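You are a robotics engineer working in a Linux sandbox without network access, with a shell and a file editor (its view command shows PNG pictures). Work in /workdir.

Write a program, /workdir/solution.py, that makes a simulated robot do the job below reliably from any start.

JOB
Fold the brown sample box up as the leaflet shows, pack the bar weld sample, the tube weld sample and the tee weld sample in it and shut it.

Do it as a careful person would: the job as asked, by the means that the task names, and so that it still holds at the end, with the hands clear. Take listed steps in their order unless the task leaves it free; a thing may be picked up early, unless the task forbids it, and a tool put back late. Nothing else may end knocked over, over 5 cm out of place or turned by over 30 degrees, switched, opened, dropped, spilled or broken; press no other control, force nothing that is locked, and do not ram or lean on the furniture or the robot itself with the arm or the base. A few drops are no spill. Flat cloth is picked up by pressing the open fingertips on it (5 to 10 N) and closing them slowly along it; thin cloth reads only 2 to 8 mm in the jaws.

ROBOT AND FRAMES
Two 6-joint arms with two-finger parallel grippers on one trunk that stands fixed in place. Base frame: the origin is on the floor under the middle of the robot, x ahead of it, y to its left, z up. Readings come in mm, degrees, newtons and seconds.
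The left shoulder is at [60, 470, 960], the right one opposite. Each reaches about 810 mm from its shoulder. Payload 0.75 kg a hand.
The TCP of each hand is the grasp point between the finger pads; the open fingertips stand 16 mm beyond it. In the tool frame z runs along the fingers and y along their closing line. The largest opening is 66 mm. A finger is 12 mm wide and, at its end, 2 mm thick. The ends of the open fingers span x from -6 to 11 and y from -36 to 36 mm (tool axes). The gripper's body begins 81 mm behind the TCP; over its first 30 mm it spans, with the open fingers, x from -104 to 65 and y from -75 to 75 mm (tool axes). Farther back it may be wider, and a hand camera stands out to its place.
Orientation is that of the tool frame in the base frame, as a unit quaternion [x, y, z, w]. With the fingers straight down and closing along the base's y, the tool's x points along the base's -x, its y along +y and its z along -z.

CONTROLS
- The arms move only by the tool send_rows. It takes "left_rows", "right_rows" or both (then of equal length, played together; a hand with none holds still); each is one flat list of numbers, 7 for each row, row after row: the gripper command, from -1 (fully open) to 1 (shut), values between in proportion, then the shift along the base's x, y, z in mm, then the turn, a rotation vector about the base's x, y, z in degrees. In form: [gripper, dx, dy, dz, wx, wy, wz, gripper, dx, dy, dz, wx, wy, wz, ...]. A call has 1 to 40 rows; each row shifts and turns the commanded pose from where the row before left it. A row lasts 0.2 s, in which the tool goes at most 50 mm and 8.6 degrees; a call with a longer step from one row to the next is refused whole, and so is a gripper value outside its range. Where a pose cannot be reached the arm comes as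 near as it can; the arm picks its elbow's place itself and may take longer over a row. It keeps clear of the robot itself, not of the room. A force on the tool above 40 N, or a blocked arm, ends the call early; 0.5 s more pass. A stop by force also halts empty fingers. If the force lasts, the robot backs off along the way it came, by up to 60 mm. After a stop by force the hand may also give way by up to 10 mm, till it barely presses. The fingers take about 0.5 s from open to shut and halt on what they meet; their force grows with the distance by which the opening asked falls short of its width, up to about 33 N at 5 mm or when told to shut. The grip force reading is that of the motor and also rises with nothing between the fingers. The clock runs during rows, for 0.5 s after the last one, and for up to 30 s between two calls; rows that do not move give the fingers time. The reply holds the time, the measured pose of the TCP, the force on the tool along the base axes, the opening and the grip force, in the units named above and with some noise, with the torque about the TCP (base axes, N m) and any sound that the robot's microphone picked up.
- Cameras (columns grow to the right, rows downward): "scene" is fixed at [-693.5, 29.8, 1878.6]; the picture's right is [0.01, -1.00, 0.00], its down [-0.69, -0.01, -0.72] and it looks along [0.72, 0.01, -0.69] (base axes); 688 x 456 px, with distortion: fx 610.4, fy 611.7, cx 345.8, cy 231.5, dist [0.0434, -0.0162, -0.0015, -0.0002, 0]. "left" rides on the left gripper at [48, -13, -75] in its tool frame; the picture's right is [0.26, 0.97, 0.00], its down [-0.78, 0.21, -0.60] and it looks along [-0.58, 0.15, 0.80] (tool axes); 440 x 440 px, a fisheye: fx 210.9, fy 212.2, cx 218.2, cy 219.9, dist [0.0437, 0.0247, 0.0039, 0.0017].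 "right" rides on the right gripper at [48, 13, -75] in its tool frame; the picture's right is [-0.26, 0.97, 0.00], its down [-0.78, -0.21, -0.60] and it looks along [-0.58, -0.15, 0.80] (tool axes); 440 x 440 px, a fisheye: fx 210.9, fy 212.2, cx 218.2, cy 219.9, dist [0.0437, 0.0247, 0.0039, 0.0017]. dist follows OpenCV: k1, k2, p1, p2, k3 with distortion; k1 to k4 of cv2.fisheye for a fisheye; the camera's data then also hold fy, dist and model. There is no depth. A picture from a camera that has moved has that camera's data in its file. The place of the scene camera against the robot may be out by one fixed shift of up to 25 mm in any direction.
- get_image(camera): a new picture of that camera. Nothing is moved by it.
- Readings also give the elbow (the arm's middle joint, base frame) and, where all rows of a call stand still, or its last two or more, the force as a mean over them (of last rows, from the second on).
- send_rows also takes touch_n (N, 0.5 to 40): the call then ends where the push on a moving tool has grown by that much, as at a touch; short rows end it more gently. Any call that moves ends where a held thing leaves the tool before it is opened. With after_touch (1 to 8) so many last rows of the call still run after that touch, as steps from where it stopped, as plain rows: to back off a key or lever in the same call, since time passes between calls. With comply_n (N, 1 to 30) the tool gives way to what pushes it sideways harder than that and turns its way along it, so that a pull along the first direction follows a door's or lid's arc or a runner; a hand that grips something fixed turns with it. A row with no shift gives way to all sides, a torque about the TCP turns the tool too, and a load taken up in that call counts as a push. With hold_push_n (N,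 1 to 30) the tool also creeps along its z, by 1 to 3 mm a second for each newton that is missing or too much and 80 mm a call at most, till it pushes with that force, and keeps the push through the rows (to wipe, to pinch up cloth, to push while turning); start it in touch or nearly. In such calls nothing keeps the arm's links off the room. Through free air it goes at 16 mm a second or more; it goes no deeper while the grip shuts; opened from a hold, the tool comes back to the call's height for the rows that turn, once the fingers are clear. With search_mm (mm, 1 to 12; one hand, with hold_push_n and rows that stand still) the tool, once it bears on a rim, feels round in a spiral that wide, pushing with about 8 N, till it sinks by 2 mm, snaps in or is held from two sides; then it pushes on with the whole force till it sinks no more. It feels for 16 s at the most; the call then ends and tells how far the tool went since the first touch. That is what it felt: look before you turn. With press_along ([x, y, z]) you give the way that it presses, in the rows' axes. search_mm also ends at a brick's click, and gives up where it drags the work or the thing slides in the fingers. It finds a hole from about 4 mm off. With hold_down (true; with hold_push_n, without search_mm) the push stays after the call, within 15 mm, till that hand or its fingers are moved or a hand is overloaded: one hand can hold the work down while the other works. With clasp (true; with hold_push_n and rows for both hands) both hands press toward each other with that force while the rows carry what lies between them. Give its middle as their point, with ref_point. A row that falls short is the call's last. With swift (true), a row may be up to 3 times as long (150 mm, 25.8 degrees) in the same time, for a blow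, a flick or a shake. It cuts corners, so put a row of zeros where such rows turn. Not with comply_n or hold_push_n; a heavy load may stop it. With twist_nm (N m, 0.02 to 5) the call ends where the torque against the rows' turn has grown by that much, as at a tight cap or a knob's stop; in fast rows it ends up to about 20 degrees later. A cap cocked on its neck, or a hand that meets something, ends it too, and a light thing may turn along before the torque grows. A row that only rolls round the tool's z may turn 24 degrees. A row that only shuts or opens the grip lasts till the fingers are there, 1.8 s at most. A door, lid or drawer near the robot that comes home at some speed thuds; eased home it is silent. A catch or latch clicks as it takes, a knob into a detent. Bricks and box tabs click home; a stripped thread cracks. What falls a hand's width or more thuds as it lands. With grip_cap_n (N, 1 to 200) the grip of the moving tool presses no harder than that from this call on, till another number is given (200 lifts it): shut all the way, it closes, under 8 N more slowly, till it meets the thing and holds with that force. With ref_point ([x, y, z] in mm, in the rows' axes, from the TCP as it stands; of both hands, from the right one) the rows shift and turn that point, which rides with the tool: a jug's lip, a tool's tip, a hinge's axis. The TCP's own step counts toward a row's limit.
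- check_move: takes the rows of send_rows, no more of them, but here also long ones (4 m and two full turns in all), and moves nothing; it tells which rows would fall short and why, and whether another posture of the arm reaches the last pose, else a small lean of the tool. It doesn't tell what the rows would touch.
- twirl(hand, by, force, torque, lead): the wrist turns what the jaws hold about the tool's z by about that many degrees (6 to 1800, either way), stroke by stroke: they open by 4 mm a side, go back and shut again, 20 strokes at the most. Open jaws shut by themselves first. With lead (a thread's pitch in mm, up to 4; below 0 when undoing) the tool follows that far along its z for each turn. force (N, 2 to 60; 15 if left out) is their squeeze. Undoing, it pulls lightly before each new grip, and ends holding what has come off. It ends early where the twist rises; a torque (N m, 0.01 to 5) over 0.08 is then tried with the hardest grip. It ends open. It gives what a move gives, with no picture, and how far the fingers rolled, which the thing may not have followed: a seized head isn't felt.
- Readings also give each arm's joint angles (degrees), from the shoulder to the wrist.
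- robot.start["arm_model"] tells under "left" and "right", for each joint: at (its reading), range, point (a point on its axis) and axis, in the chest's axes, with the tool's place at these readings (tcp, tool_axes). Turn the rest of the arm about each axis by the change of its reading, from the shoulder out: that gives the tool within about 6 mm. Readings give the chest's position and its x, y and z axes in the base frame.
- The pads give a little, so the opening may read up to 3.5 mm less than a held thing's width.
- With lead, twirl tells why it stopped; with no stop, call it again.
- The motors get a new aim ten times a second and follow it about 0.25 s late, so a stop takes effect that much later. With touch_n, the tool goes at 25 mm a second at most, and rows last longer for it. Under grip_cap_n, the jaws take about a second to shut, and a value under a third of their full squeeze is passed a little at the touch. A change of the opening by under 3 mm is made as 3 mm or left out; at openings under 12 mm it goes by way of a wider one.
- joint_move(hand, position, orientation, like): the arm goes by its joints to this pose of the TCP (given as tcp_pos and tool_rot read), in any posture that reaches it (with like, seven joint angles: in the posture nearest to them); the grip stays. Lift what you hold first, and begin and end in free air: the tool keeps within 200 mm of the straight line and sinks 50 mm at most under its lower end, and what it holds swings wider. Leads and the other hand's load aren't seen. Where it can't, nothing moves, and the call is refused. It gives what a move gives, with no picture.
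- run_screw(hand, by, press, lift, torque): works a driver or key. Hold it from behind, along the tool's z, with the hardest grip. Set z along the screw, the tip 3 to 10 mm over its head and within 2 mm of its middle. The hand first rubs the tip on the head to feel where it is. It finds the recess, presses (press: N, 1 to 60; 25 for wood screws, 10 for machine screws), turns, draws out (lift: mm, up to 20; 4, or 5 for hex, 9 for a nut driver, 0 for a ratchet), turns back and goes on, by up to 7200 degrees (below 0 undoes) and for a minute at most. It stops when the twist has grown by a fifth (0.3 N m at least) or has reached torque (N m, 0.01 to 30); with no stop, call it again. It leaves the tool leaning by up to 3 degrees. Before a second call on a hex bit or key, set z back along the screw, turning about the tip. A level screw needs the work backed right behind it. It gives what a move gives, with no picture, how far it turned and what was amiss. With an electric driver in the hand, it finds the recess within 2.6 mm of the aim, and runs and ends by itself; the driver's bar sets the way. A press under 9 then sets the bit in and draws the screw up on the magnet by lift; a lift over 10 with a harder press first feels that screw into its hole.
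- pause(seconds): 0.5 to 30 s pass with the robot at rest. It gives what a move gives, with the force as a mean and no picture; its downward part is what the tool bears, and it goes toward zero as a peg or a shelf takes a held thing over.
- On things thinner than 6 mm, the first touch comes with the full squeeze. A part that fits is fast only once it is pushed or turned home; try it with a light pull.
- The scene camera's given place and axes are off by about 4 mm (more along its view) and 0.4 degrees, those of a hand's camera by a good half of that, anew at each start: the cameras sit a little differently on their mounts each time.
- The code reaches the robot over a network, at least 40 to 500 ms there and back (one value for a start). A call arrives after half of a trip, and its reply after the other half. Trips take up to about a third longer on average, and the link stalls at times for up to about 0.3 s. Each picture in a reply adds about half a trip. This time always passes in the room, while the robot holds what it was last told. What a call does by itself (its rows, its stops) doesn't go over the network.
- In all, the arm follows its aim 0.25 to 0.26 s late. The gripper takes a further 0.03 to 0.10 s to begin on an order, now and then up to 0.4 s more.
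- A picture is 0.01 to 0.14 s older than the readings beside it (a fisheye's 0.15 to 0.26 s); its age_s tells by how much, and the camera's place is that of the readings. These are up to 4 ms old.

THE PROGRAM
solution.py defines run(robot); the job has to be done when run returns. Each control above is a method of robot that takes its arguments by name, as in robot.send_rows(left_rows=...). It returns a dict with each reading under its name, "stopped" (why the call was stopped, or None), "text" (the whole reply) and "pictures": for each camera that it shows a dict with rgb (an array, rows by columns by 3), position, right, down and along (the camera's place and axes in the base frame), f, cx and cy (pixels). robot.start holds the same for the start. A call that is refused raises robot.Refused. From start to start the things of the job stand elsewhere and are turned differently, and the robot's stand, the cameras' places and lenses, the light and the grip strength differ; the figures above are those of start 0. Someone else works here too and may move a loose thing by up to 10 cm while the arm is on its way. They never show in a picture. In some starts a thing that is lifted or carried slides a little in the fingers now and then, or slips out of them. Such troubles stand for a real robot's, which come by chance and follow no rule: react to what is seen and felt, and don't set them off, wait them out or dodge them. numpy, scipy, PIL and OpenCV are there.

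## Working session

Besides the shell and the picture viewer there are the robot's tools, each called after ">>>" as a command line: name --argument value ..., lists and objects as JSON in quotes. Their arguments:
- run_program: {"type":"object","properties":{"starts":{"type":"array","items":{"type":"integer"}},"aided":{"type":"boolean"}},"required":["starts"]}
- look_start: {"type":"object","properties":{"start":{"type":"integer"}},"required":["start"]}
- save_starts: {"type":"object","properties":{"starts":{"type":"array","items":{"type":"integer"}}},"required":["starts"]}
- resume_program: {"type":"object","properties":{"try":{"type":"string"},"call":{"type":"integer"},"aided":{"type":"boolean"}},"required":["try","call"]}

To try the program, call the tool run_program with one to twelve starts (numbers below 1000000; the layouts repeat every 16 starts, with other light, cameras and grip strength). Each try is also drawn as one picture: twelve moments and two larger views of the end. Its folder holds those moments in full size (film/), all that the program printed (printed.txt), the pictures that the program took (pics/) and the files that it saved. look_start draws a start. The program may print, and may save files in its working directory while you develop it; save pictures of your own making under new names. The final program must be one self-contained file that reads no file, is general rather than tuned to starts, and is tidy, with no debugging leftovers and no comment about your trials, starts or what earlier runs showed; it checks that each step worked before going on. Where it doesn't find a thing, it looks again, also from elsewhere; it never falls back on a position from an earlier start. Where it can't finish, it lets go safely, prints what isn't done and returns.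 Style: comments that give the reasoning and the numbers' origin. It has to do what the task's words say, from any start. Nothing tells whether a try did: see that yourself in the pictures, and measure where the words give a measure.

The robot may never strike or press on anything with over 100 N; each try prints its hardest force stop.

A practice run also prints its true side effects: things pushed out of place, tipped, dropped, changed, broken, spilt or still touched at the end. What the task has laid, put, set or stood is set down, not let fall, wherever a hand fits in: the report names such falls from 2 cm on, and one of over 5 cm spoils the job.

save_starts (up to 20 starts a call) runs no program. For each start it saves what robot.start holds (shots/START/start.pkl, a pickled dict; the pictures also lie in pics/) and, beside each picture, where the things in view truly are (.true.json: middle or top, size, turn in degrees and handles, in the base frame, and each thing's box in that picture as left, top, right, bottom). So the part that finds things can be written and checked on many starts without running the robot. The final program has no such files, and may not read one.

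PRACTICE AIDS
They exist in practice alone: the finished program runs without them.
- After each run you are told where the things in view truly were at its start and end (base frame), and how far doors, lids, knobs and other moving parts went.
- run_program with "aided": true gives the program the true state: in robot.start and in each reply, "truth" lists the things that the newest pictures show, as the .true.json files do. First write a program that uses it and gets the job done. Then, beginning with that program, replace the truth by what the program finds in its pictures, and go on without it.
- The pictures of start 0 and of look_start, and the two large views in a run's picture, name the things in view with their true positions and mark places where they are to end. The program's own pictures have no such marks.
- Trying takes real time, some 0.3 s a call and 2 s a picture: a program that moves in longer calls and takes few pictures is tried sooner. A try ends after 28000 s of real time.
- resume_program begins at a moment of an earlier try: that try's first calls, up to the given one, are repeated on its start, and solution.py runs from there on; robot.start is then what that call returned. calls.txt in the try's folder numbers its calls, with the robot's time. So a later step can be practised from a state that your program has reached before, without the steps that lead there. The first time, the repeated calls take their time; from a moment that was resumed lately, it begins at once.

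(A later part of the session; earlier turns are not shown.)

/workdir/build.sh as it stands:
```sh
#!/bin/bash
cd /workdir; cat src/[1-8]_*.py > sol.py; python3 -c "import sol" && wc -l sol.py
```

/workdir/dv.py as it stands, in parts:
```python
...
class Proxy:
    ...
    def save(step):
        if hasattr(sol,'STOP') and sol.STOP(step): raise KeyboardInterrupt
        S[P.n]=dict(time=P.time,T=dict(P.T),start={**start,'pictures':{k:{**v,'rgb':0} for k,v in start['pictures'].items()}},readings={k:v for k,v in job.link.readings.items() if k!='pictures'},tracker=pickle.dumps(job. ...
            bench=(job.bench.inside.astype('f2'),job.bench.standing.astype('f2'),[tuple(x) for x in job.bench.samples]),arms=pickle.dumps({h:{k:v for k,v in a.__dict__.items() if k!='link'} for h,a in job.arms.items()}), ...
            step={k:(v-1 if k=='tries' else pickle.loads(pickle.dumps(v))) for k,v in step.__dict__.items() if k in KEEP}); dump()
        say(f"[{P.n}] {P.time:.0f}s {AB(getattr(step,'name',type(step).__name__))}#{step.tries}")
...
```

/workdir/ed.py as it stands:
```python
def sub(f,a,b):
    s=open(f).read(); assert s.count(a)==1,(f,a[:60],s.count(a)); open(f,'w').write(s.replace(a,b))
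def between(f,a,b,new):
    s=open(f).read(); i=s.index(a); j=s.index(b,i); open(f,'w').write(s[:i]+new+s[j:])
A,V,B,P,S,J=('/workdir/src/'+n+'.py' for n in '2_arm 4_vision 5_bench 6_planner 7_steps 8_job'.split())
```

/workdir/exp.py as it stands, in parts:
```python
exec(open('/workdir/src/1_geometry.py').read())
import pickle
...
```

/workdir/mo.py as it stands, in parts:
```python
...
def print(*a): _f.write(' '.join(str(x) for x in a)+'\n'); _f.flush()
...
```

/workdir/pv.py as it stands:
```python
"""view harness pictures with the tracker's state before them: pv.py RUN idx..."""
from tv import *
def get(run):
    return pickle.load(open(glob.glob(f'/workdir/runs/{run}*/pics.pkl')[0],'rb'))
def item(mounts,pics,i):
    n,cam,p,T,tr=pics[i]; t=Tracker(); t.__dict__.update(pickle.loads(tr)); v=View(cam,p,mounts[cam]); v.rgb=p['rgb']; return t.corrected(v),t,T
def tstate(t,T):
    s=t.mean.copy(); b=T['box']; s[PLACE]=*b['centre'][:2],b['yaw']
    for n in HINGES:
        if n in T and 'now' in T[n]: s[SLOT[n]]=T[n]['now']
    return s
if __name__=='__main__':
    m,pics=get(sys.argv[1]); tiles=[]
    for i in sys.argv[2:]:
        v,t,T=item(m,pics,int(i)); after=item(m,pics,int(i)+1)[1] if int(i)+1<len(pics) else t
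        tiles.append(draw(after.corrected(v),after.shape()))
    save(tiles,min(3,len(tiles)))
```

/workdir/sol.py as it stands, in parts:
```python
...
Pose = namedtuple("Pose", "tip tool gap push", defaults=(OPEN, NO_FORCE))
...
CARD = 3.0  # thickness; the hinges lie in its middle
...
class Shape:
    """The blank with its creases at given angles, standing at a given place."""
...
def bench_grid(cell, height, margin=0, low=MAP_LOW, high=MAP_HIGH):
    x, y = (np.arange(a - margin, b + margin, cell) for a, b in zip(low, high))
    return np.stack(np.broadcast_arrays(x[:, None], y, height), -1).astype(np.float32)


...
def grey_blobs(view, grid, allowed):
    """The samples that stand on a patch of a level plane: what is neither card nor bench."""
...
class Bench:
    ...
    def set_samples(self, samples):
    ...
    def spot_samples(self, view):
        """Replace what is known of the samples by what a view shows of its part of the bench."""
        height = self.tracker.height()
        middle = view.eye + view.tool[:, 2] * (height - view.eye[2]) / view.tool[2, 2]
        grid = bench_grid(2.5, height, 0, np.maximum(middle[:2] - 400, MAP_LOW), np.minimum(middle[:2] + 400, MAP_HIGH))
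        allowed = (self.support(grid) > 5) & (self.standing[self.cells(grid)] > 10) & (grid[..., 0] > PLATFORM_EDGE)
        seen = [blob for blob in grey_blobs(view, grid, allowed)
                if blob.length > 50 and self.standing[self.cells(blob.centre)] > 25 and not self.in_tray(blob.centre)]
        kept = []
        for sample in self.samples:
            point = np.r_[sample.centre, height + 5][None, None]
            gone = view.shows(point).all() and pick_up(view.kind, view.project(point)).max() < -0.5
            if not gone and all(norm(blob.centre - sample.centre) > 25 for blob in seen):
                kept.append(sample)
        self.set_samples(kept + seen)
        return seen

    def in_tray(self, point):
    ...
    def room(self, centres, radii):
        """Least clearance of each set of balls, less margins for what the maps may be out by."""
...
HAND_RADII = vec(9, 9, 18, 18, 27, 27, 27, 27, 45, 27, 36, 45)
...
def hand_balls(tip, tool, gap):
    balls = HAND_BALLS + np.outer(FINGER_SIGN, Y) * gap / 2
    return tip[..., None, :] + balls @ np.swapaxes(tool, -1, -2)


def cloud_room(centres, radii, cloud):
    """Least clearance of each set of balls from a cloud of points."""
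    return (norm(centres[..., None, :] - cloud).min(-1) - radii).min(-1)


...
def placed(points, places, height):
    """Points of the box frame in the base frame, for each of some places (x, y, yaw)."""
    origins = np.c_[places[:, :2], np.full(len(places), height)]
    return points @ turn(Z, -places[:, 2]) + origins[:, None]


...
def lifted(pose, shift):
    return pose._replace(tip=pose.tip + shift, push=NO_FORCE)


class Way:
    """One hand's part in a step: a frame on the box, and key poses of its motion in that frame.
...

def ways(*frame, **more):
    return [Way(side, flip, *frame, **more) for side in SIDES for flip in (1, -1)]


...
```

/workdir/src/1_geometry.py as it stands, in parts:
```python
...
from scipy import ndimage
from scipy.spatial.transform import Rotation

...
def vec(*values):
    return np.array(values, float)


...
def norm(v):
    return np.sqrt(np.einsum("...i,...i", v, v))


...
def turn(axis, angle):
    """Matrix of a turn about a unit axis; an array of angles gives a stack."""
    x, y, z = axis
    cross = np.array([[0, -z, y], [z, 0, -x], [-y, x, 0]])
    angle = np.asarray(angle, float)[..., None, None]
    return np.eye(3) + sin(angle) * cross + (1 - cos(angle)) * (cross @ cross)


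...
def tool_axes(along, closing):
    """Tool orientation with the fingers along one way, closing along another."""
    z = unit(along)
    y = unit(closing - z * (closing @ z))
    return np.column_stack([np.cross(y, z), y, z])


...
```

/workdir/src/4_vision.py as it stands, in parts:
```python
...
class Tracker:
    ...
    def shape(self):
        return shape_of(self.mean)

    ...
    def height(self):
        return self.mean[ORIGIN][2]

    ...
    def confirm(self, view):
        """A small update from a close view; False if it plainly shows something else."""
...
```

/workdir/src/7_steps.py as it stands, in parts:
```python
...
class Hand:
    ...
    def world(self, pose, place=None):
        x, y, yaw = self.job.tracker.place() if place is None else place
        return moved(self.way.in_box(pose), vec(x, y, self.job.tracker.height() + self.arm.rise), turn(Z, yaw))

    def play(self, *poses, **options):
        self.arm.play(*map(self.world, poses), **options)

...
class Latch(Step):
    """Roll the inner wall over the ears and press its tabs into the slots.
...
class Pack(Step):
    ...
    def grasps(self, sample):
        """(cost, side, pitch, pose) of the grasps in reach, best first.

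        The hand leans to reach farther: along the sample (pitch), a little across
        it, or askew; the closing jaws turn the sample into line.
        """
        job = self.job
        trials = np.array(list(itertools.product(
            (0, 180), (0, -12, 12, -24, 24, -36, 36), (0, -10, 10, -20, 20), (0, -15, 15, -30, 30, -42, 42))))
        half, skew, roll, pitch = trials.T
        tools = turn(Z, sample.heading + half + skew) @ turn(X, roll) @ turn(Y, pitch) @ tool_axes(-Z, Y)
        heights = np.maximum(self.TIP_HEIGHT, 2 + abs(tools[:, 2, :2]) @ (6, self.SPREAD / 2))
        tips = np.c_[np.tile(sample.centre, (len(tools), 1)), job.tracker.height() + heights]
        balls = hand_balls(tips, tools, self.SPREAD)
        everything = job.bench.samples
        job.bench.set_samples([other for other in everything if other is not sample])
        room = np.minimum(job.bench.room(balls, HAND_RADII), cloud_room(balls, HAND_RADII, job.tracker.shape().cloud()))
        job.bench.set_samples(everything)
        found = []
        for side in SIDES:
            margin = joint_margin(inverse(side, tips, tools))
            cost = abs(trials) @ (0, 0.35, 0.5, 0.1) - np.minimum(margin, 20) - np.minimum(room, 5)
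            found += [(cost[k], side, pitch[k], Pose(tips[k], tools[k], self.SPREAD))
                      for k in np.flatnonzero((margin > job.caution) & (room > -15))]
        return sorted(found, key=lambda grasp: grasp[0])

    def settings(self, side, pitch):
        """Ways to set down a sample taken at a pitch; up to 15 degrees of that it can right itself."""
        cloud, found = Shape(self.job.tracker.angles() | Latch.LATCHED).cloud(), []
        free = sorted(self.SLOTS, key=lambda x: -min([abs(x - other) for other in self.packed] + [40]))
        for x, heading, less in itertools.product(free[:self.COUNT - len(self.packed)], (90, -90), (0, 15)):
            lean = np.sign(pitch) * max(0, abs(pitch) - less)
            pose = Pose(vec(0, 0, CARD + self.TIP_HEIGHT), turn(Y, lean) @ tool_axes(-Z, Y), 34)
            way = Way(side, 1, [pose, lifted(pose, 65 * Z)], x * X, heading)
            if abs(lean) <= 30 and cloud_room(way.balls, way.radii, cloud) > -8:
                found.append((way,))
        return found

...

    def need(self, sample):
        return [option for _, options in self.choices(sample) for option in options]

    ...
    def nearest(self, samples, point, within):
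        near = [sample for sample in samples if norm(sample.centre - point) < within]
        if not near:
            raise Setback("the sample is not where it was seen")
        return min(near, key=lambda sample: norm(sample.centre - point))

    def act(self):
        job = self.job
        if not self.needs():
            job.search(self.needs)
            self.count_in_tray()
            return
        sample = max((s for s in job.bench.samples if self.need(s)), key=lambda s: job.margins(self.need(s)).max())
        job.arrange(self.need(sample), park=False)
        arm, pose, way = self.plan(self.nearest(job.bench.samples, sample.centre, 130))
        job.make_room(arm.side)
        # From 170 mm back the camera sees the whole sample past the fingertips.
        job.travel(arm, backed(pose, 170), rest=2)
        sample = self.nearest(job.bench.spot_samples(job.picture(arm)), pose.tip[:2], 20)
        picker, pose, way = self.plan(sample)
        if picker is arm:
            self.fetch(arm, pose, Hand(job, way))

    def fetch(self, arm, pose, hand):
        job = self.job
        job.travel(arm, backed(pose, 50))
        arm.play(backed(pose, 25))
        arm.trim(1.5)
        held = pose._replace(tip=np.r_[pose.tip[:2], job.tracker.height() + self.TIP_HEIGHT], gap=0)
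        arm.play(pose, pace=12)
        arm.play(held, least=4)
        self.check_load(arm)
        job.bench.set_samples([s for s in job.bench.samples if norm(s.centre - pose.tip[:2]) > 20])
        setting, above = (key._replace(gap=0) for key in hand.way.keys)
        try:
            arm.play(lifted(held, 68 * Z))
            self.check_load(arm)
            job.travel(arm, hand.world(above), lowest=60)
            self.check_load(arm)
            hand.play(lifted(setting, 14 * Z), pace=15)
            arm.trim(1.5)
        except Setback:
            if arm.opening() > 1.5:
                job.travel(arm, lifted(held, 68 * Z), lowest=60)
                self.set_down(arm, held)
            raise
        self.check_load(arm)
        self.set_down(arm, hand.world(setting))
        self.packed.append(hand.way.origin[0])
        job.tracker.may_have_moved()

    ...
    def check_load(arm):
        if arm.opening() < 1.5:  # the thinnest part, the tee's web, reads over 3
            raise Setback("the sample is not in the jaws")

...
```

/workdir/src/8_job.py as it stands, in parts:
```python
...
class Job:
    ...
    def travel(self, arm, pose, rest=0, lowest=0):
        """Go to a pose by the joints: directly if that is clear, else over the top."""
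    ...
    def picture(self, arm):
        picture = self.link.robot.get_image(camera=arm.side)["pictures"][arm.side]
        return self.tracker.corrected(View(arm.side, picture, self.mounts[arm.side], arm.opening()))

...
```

>>> resume_program --try "056_start11" --call 465 --aided true

```text
start 11: the program ran to its end; ended at 1392 s after 150 calls; force stops 1, the hardest at 40 N; side effects: none; picture: runs/057_start11/film.png
truly, at the start (base frame, mm): brown sample box middle [302.0, 171.0, 741.0], turned 51.0 degrees; bar weld sample middle [596.0, -97.0, 748.0], turned 4.0 degrees; brown sample box inside top [300.0, 172.0, 743.0], turned 51.0 degrees; tube weld sample middle [395.0, -86.0, 750.0], turned -46.0 degrees; tee weld sample middle [481.0, -150.0, 750.0], turned -67.0 degrees; brown sample box front wall middle [385.0, 105.0, 741.0], turned to -0.0 degrees (shut 90.0, open 0.0); brown sample box right front ear middle [458.0, 195.0, 741.0], turned to -0.0 degrees (shut 90.0, open 0.0); brown sample box wall top middle [406.0, 88.0, 741.0], turned to -0.0 degrees (shut 90.0, open 0.0); brown sample box right side middle [374.0, 262.0, 741.0], turned to 0.0 degrees (shut 90.0, open 0.0); brown sample box inner wall middle [427.0, 71.0, 741.0], turned to 0.0 degrees (shut 90.0, open 0.0); brown sample box left front ear middle [314.0, 14.0, 741.0], turned to -0.0 degrees (shut 90.0, open 0.0); brown sample box back wall middle [219.0, 237.0, 741.0], turned to -0.0 degrees (shut 90.0, open 0.0); brown sample box left side middle [230.0, 81.0, 741.0], turned to 0.0 degrees (shut 90.0, open 0.0); brown sample box right back ear middle [291.0, 327.0, 741.0], turned to 0.0 degrees (shut 90.0, open 0.0); brown sample box left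 back ear middle [148.0, 146.0, 741.0], turned to 0.0 degrees (shut 90.0, open 0.0); brown sample box lid middle [140.0, 300.0, 741.0], turned to 0.0 degrees (shut 90.0, open 0.0)
truly, at the end (base frame, mm): brown sample box middle [369.0, 11.0, 741.0], turned -133.0 degrees; bar weld sample middle [596.0, -97.0, 748.0], turned 4.0 degrees; brown sample box inside top [370.0, 10.0, 743.0], turned -133.0 degrees; tube weld sample middle [394.0, -16.0, 753.0], turned 120.0 degrees; tee weld sample middle [481.0, -150.0, 750.0], turned -67.0 degrees; brown sample box right lid wing middle [442.0, -180.0, 820.0], turned to 82.9 degrees (shut 90.0, open 0.0); leaflet middle [638.0, 388.0, 873.0], turned -49.0 degrees
truly, parts that move: brown sample box front wall turns from 90 (shut) to 0 (open) degrees: -0 at the start, -2.6 to 90.6 on the way, 89.4 at the end; brown sample box right front ear turns from 90 (shut) to 0 (open) degrees: -0 at the start, -25.1 to 146.5 on the way, 89.6 at the end; brown sample box wall top turns from 90 (shut) to 0 (open) degrees: -0 at the start, -0.6 to 89.8 on the way, 88.4 at the end; brown sample box right side turns from 90 (shut) to 0 (open) degrees: 0 at the start, 0 to 147.1 on the way, 89.4 at the end; brown sample box inner wall turns from 90 (shut) to 0 (open) degrees: 0 at the start, 0 to 137.4 on the way, 90.7 at the end; brown sample box left front ear turns from 90 (shut) to 0 (open) degrees: -0 at the start, -13 to 148.2 on the way, 89.6 at the end; brown sample box back wall turns from 90 (shut) to 0 (open) degrees: -0 at the start, -1.4 to 80.3 on the way, 30 at the end; brown sample box left side turns from 90 (shut) to 0 (open) degrees: 0 at the start, 0 to 142.4 on the way, 89.1 at the end
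To pack the three weld samples: the sample is not where it was seen; looking again.
To pack the three weld samples: the sample is not where it was seen; looking again.
To pack the three weld samples: the sample is not where it was seen; looking again.
To pack the three weld samples: the sample is not where it was seen; looking again.
To pack the three weld samples: the sample is not where it was seen; looking again.
To pack the three weld samples: the sample is not where it was seen; looking again.
To pack the three weld samples: the sample is not where it was seen; looking again.
To pack the three weld samples: the sample is not where it was seen; looking again.
To pack the three weld samples: the sample is not where it was seen; looking again.
To pack the three weld samples: the sample is not where it was seen; looking again.
To pack the three weld samples: the sample is not where it was seen; looking again.
To pack the three weld samples: the sample is not where it was seen; looking again.
To pack the three weld samples: the sample is not where it was seen; looking again.
Stopped: it did not work in 14 tries. Not done: pack the three weld samples; shut the lid.
```

```bash
cd /workdir; ./o 057 | head -32 | cut -c1-200; ./o 057 trace | grep "pic[0-9]" | head -20 | tr '\n' ';'; grep survey runs/056_start11/out.txt
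```

```text
== 057_start11
resume ('/workdir/runs/056_start11/states.pkl', 465) 997.7 998.0
[465] 998s flap#2
  look 478 @443,93,24 e-4,-5,-2 flap=66(+1)
[478] 1030s BendBack#1
  move l 442,87,22 > 427,237,172
  look 490 @425,247,174 e-4,6,-2 bw=-0(-0)
  look 503 @428,244,173 e-3,6,-1 bw=33(-1)
[503] 1087s Pack#1
! 505 To pack the three weld samples: the sample is not where it was seen; looking again.
  look 509 @428,244,173 e-3,5,-1 
[509] 1101s Pack#2
! 511 To pack the three weld samples: the sample is not where it was seen; looking again.
  look 515 @428,244,173 e-3,6,-1 
[515] 1115s Pack#3
  look 531 @422,274,-170 e-2,10,-1 
[531] 1152s Pack#4
  move l 426,264,189 > 366,9,226
  look 540 @370,13,-132 e4,1,-2 
! 543 To pack the three weld samples: the sample is not where it was seen; looking again.
  look 547 @370,13,-132 e5,5,-1 
[547] 1190s Pack#5
! 549 To pack the three weld samples: the sample is not where it was seen; looking again.
  look 554 @370,13,-132 e7,5,-2 
[554] 1208s Pack#6
! 557 To pack the three weld samples: the sample is not where it was seen; looking again.
  look 561 @370,13,-132 e6,7,-2 
[561] 1227s Pack#7
! 563 To pack the three weld samples: the sample is not where it was seen; looking again.
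  look 567 @370,13,-132 e3,6,-1 
[567] 1245s Pack#8
! 569 To pack the three weld samples: the sample is not where it was seen; looking again.
467 confirm:1988 pic0 ;478 view_of:1955 pic1 ;480 confirm:1988 pic2 ;490 view_of:1955 pic3 ;492 confirm:1988 pic4 ;503 view_of:1955 pic5 ;505 act:1764 pic6 ;509 view_of:1955 pic7 ;511 act:1764 pic8 ;515 view_of:1955 pic9 ;517 act:1764 pic10 ;531 view_of:1955 pic11 ;533 confirm:1988 pic12 ;540 view_of:1955 pic13 ;543 act:1764 pic14 ;547 view_of:1955 pic15 ;549 act:1764 pic16 ;554 view_of:1955 pic17 ;557 act:1764 pic18 ;561 view_of:1955 pic19 ;survey 36 @302,171,51 e-1,-3,-1 ls=0(-0) h739.4 -1.9,0.2,-0.2,2.7,-2.4,2.3 -1.3,0.4,-0.3,0.5,3.5,0.5 ['596,-103,-179,68,27', '395,-94,130,85,22', '476,-146,122,51,35'] ['bar596,-97,4', 'tub395,-86,-46', 'tee481,-150,-67']
```

```bash
cd /workdir; cat > sv.py <<'EOF'
"""samples in harness pictures: sv.py RUN idx..."""
from pv import *
m,pics=get(sys.argv[1]); tiles=[]
for i in sys.argv[2:]:
    v,t,T=item(m,pics,int(i)); h=t.height(); mid=v.eye+v.tool[:,2]*(h-v.eye[2])/v.tool[2,2]
    grid=bench_grid(2.5,h,0,mid[:2]-200,mid[:2]+200); bl=grey_blobs(v,grid,np.ones(grid.shape[:2],bool))
    print(i,v.side,'bg',v.bench_grey,'tilt',np.degrees(np.arccos(-v.tool[2,2])).round(),[np.r_[b.centre,b.heading,b.length,b.width].round().tolist() for b in bl])
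    k=np.stack([v.kind>0,v.kind==0,v.kind<0],-1)*np.clip(v.grey*1.5,0,255)[...,None]
    tiles.append(np.vstack([v.rgb[:300],k[:300].astype(np.uint8)]))
save(tiles,len(tiles))
EOF
python3 sv.py 057 6 14 16
```

```text
6 left bg 87.76203155517578 tilt 35.0 []
14 right bg 91.08636474609375 tilt 31.0 []
16 right bg 100.12734985351562 tilt 31.0 []
```

View /workdir/v/a.png

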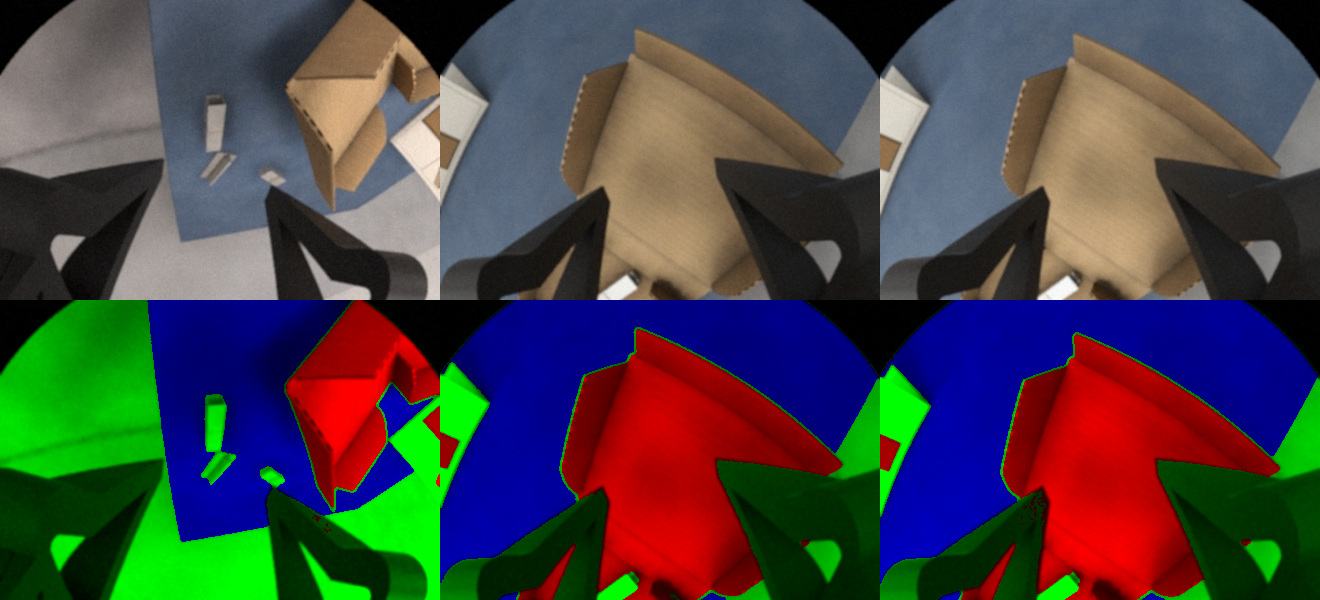

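```bash
cd /workdir; ./o 057 trace | awk '/^517 /,/^540 /' | cut -c1-150;  ./o 057 trace | awk '/^492 /,/^503 /' | cut -c1-130
```

```text
517 act:1764 pic10 
518 travel:1895 l e0,-1,-1 F1,-2,4 g53.8 flap=65 @=428,258,-178
519 fetch:1772 l e-0,-2,-1 F7,-10,4 g53.8 bw=30 @=425,268,-174t5
520 trim:331 l e-1,2,0 F-0,1,1 g53.8 @=425,268,-174t4
521 trim:331 l e-0,-0,-1 F-8,13,-7 g53.8 @=426,269,-174t4
522 fetch:1775 l e2,-0,-3 F8,-11,5 g53.8 @=423,274,-170t9
523 fetch:1776 l e1,1,-3 F4,-5,4 g19.5 tub=395,-88,750,-28
524 fetch:1781 l e-0,-2,-5 F-7,11,-8 g19.5 @=422,274,-170 tub=397,-86,817,-28
525 travel:1895 l e0,-0,1 F-1,0,3 g19.5 tub=426,240,824,83
526 fetch:1785 l e0,-0,-0 F1,-0,3 g19.5 tub=426,240,772,83
527 set_down:1804 l e1,1,-0 F6,-3,7 g19.5 tub=426,238,758,83
528 set_down:1806 l e1,-0,-3 F1,-1,0 g30.4 tub=426,238,753,83
529 set_down:1807 l e1,0,-1 F-1,-0,-5 g30.4 
530 travel:1895 l e1,1,1 F-4,3,-2 g65.5 
531 view_of:1955 pic11 
#   look 531 @422,274,-170 e-2,10,-1 
# [531] 1152s Pack#4
#   move l 426,264,189 > 366,9,226
532 travel:1895 l e-0,-1,0 F-6,6,-3 g25.5 
533 confirm:1988 pic12 
#  confirm @422,274,-170 e-2,6,-1 
534 come:1178 l e0,-0,1 F-1,2,2 g25.5 
535 grip:1190 l e-0,-1,-0 F-1,-1,3 g2.1 @=422,275,-170 tub=425,238,753,83
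536 carry:1227 l e-0,-0,1 F3,-13,3 g2.1 @=370,13,-132 tub=395,-13,753,121
537 let_go:1200 l e1,-1,-0 F-4,-12,2 g20.0 
538 let_go:1201 l e2,-1,-1 F1,1,-6 g20.0 
539 travel:1895 l e-2,0,-0 F2,15,2 g65.8 
540 view_of:1955 pic13 
492 confirm:1988 pic4 
#  confirm @425,247,174 e-4,7,-2 bw=-0(-0)
493 come:1178 l e2,-0,0 F6,-2,4 g24.2 
494 trim:331 l e-1,-0,-1 F5,0,5 g24.2 
495 trim:331 l e-1,-0,-1 F-3,1,-6 g24.2 
496 grip:1190 l e-0,-0,-1 F-3,1,-1 g2.1 @=425,247,173
497 act:1594 l e-3,-0,5 F6,-10,15 g2.1 bw=80 rbe=89 lbe=89 @=418,167,174t80 tub=395,-89,750,-43
498 act:1595 @=418,166,174t80
499 act:1596 l e-2,0,-0 F-2,1,5 g2.1 bw=33 rbe=85 lbe=86 @=427,244,173 tub=394,-90,750,-42
500 let_go:1200 l e-1,-1,-3 F2,1,1 g17.9 @=428,244,173
501 let_go:1201 l e-2,-2,-2 F-6,1,-7 g17.9 
502 travel:1895 l e1,2,-0 F-0,2,1 g65.8 
503 view_of:1955 pic5 
```

```bash
cd /workdir; head -30 src/1_geometry.py; cat > e1.py <<'EOF'
from ed import *
sub(P,'''def ways(*frame, **more):''','''class Berth:
    """The room that a hand needs for some poses on the bench, which the box must leave free."""

    def __init__(self, side, poses, cloud):
        self.side, self.tree = side, cKDTree(cloud)
        self.balls = np.concatenate([hand_balls(pose.tip, pose.tool, pose.gap) for pose in poses])
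        self.radii = np.tile(HAND_RADII, len(poses))

    def margin(self, bench, places):
        origins = placed(np.zeros((1, 3)), places, bench.tracker.height())
        in_box = (self.balls - origins) @ turn(Z, places[:, 2])
        return (self.tree.query(in_box, distance_upper_bound=150)[0] - self.radii).min(1).clip(max=99) - 5


def ways(*frame, **more):''')
sub('/workdir/src/1_geometry.py','from scipy.spatial.transform import Rotation','from scipy.spatial import cKDTree\nfrom scipy.spatial.transform import Rotation')
sub(S,'''        room = np.minimum(job.bench.room(balls, HAND_RADII), cloud_room(balls, HAND_RADII, job.tracker.shape().cloud()))
        job.bench.set_samples(everything)
''','''        room = job.bench.room(balls, HAND_RADII)
        job.bench.set_samples(everything)
        crowded = -np.minimum(room, 5) - cloud_room(balls, HAND_RADII, job.tracker.shape().cloud()).clip(0, 10)
''')
sub(S,'np.minimum(margin, 20) - np.minimum(room, 5)','np.minimum(margin, 20) + crowded')
between(S,'    def settings(self, side, pitch):','    def need(self, sample):','''    def options(self, side, pitch, grasp):
        """Ways to set down a sample taken at a pitch; up to 15 degrees of that it can right itself."""
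        angles, found = self.job.tracker.angles() | Latch.LATCHED, []
        cloud = Shape(angles | {"back wall": max(angles["back wall"], 30)}).cloud()
        berth = Berth(side, [grasp, lifted(grasp, 68 * Z)], cloud)
        free = sorted(self.SLOTS, key=lambda x: -min([abs(x - other) for other in self.packed] + [40]))
        for x, heading, less in itertools.product(free[:self.COUNT - len(self.packed)], (90, -90), (0, 15)):
            lean = np.sign(pitch) * max(0, abs(pitch) - less)
            pose = Pose(vec(0, 0, CARD + self.TIP_HEIGHT), turn(Y, lean) @ tool_axes(-Z, Y), 34)
            way = Way(side, 1, [pose, lifted(pose, 65 * Z)], x * X, heading)
            if abs(lean) <= 30 and cloud_room(way.balls, way.radii, cloud) > -8:
                found.append((way, berth))
        return found

    def choices(self, sample):
        """For each hand and pitch that will do, the best grasp and the options to set down."""
        best = {}
        for grasp in self.grasps(sample):
            best.setdefault(grasp[1:3], grasp)
        least = min((grasp[0] for grasp in best.values()), default=0)
        return [(grasp, self.options(*grasp[1:])) for grasp in best.values() if grasp[0] < least + 20]

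''')
sub(S,'''        sample = self.nearest(job.bench.spot_samples(job.picture(arm)), pose.tip[:2], 20)
''','''        job.bench.spot_samples(job.picture(arm))
        sample = self.nearest(job.bench.samples, pose.tip[:2], 20)
''')
sub(S,'''        arm.play(held, least=4)
        self.check_load(arm)
        job.bench.set_samples([s for s in job.bench.samples if norm(s.centre - pose.tip[:2]) > 20])
''','''        arm.play(held, least=4)
        job.bench.set_samples([s for s in job.bench.samples if norm(s.centre - pose.tip[:2]) > 20])
        self.check_load(arm)
''')
sub(S,'''            job.travel(arm, hand.world(above), lowest=60)
            self.check_load(arm)
''','''            job.travel(arm, hand.world(above), rest=2, lowest=60)
            self.check_load(arm)
            job.confirm(arm)
''')
sub(B,'norm(blob.centre - sample.centre) > 25','norm(blob.centre - sample.centre) > 35')
sub(B,'''        self.set_samples(kept + seen)
        return seen
''','''        self.set_samples(kept + seen)
''')
EOF
python3 e1.py && ./build.sh; (python3 fk.py 11 & python3 fk.py 3 & wait) 2>&1 | cut -c1-700
```

```text
"""Fold the mailer box, pack the three weld samples in it and shut it.

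The hand cameras follow a hinged model of the blank; the same fit calibrates
the arms.  Before every step the program looks, checks that a hand can do the
step where the box lies, and slides the box elsewhere if none can.  Folded card
springs back, so each crease is bent well past the angle that it has to keep.

Units are mm, degrees, newtons and seconds.  The box frame has its origin on
the bench under the middle of the box floor, y toward the lid and z up.
"""
import itertools
import re
from collections import namedtuple

import cv2
import numpy as np
from scipy import ndimage
from scipy.spatial.transform import Rotation

X, Y, Z = np.eye(3)
NO_FORCE = np.zeros(3)
SIDES = ("left", "right")


class Setback(Exception):
    """A step did not go as planned; it may be tried again."""


class GiveUp(Exception):
    """The job cannot be finished."""
2123 sol.py
Traceback (most recent call last):
  File "/workdir/fk.py", line 44, in <module>
    for n in sys.argv[1:]: dry(int(n))
                           ~~~^^^^^^^^
  File "/workdir/fk.py", line 28, in dry
    j.bench=Bench.__new__(Bench); j.bench.tracker=j.tracker; j.bench.inside,j.bench.standing=pickle.load(open(f'/workdir/maps/{n}.pkl','rb'))
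                                                                                                         ~~~~^^^^^^^^^^^^^^^^^^^^^^^^^^^^^^^
FileNotFoundError: [Errno 2] No such file or directory: '/workdir/maps/11.pkl'
3 952s 371c cpu16 |ls >l(381,114,45) l44 l12 |rs l10 >l(360,94,90) l43 |lbe rl2 |rbe >l(352,185,14) lr35 |lfe lr1 |rfe lr8 |iw l16 >l(336,396,29) l36 |fw l13 |L >l(364,191,8) rl31 |lw >l(488,19,62) >r(529,4,55) l41 l16 |rw l69 l28 |f l9 >r(443,16,20) l32 |B >l(382,132,7) l5 |P ll42 ll37 >l(320,106,-7) rr33 |S lr36 !The box is folded, packed and shut.
```

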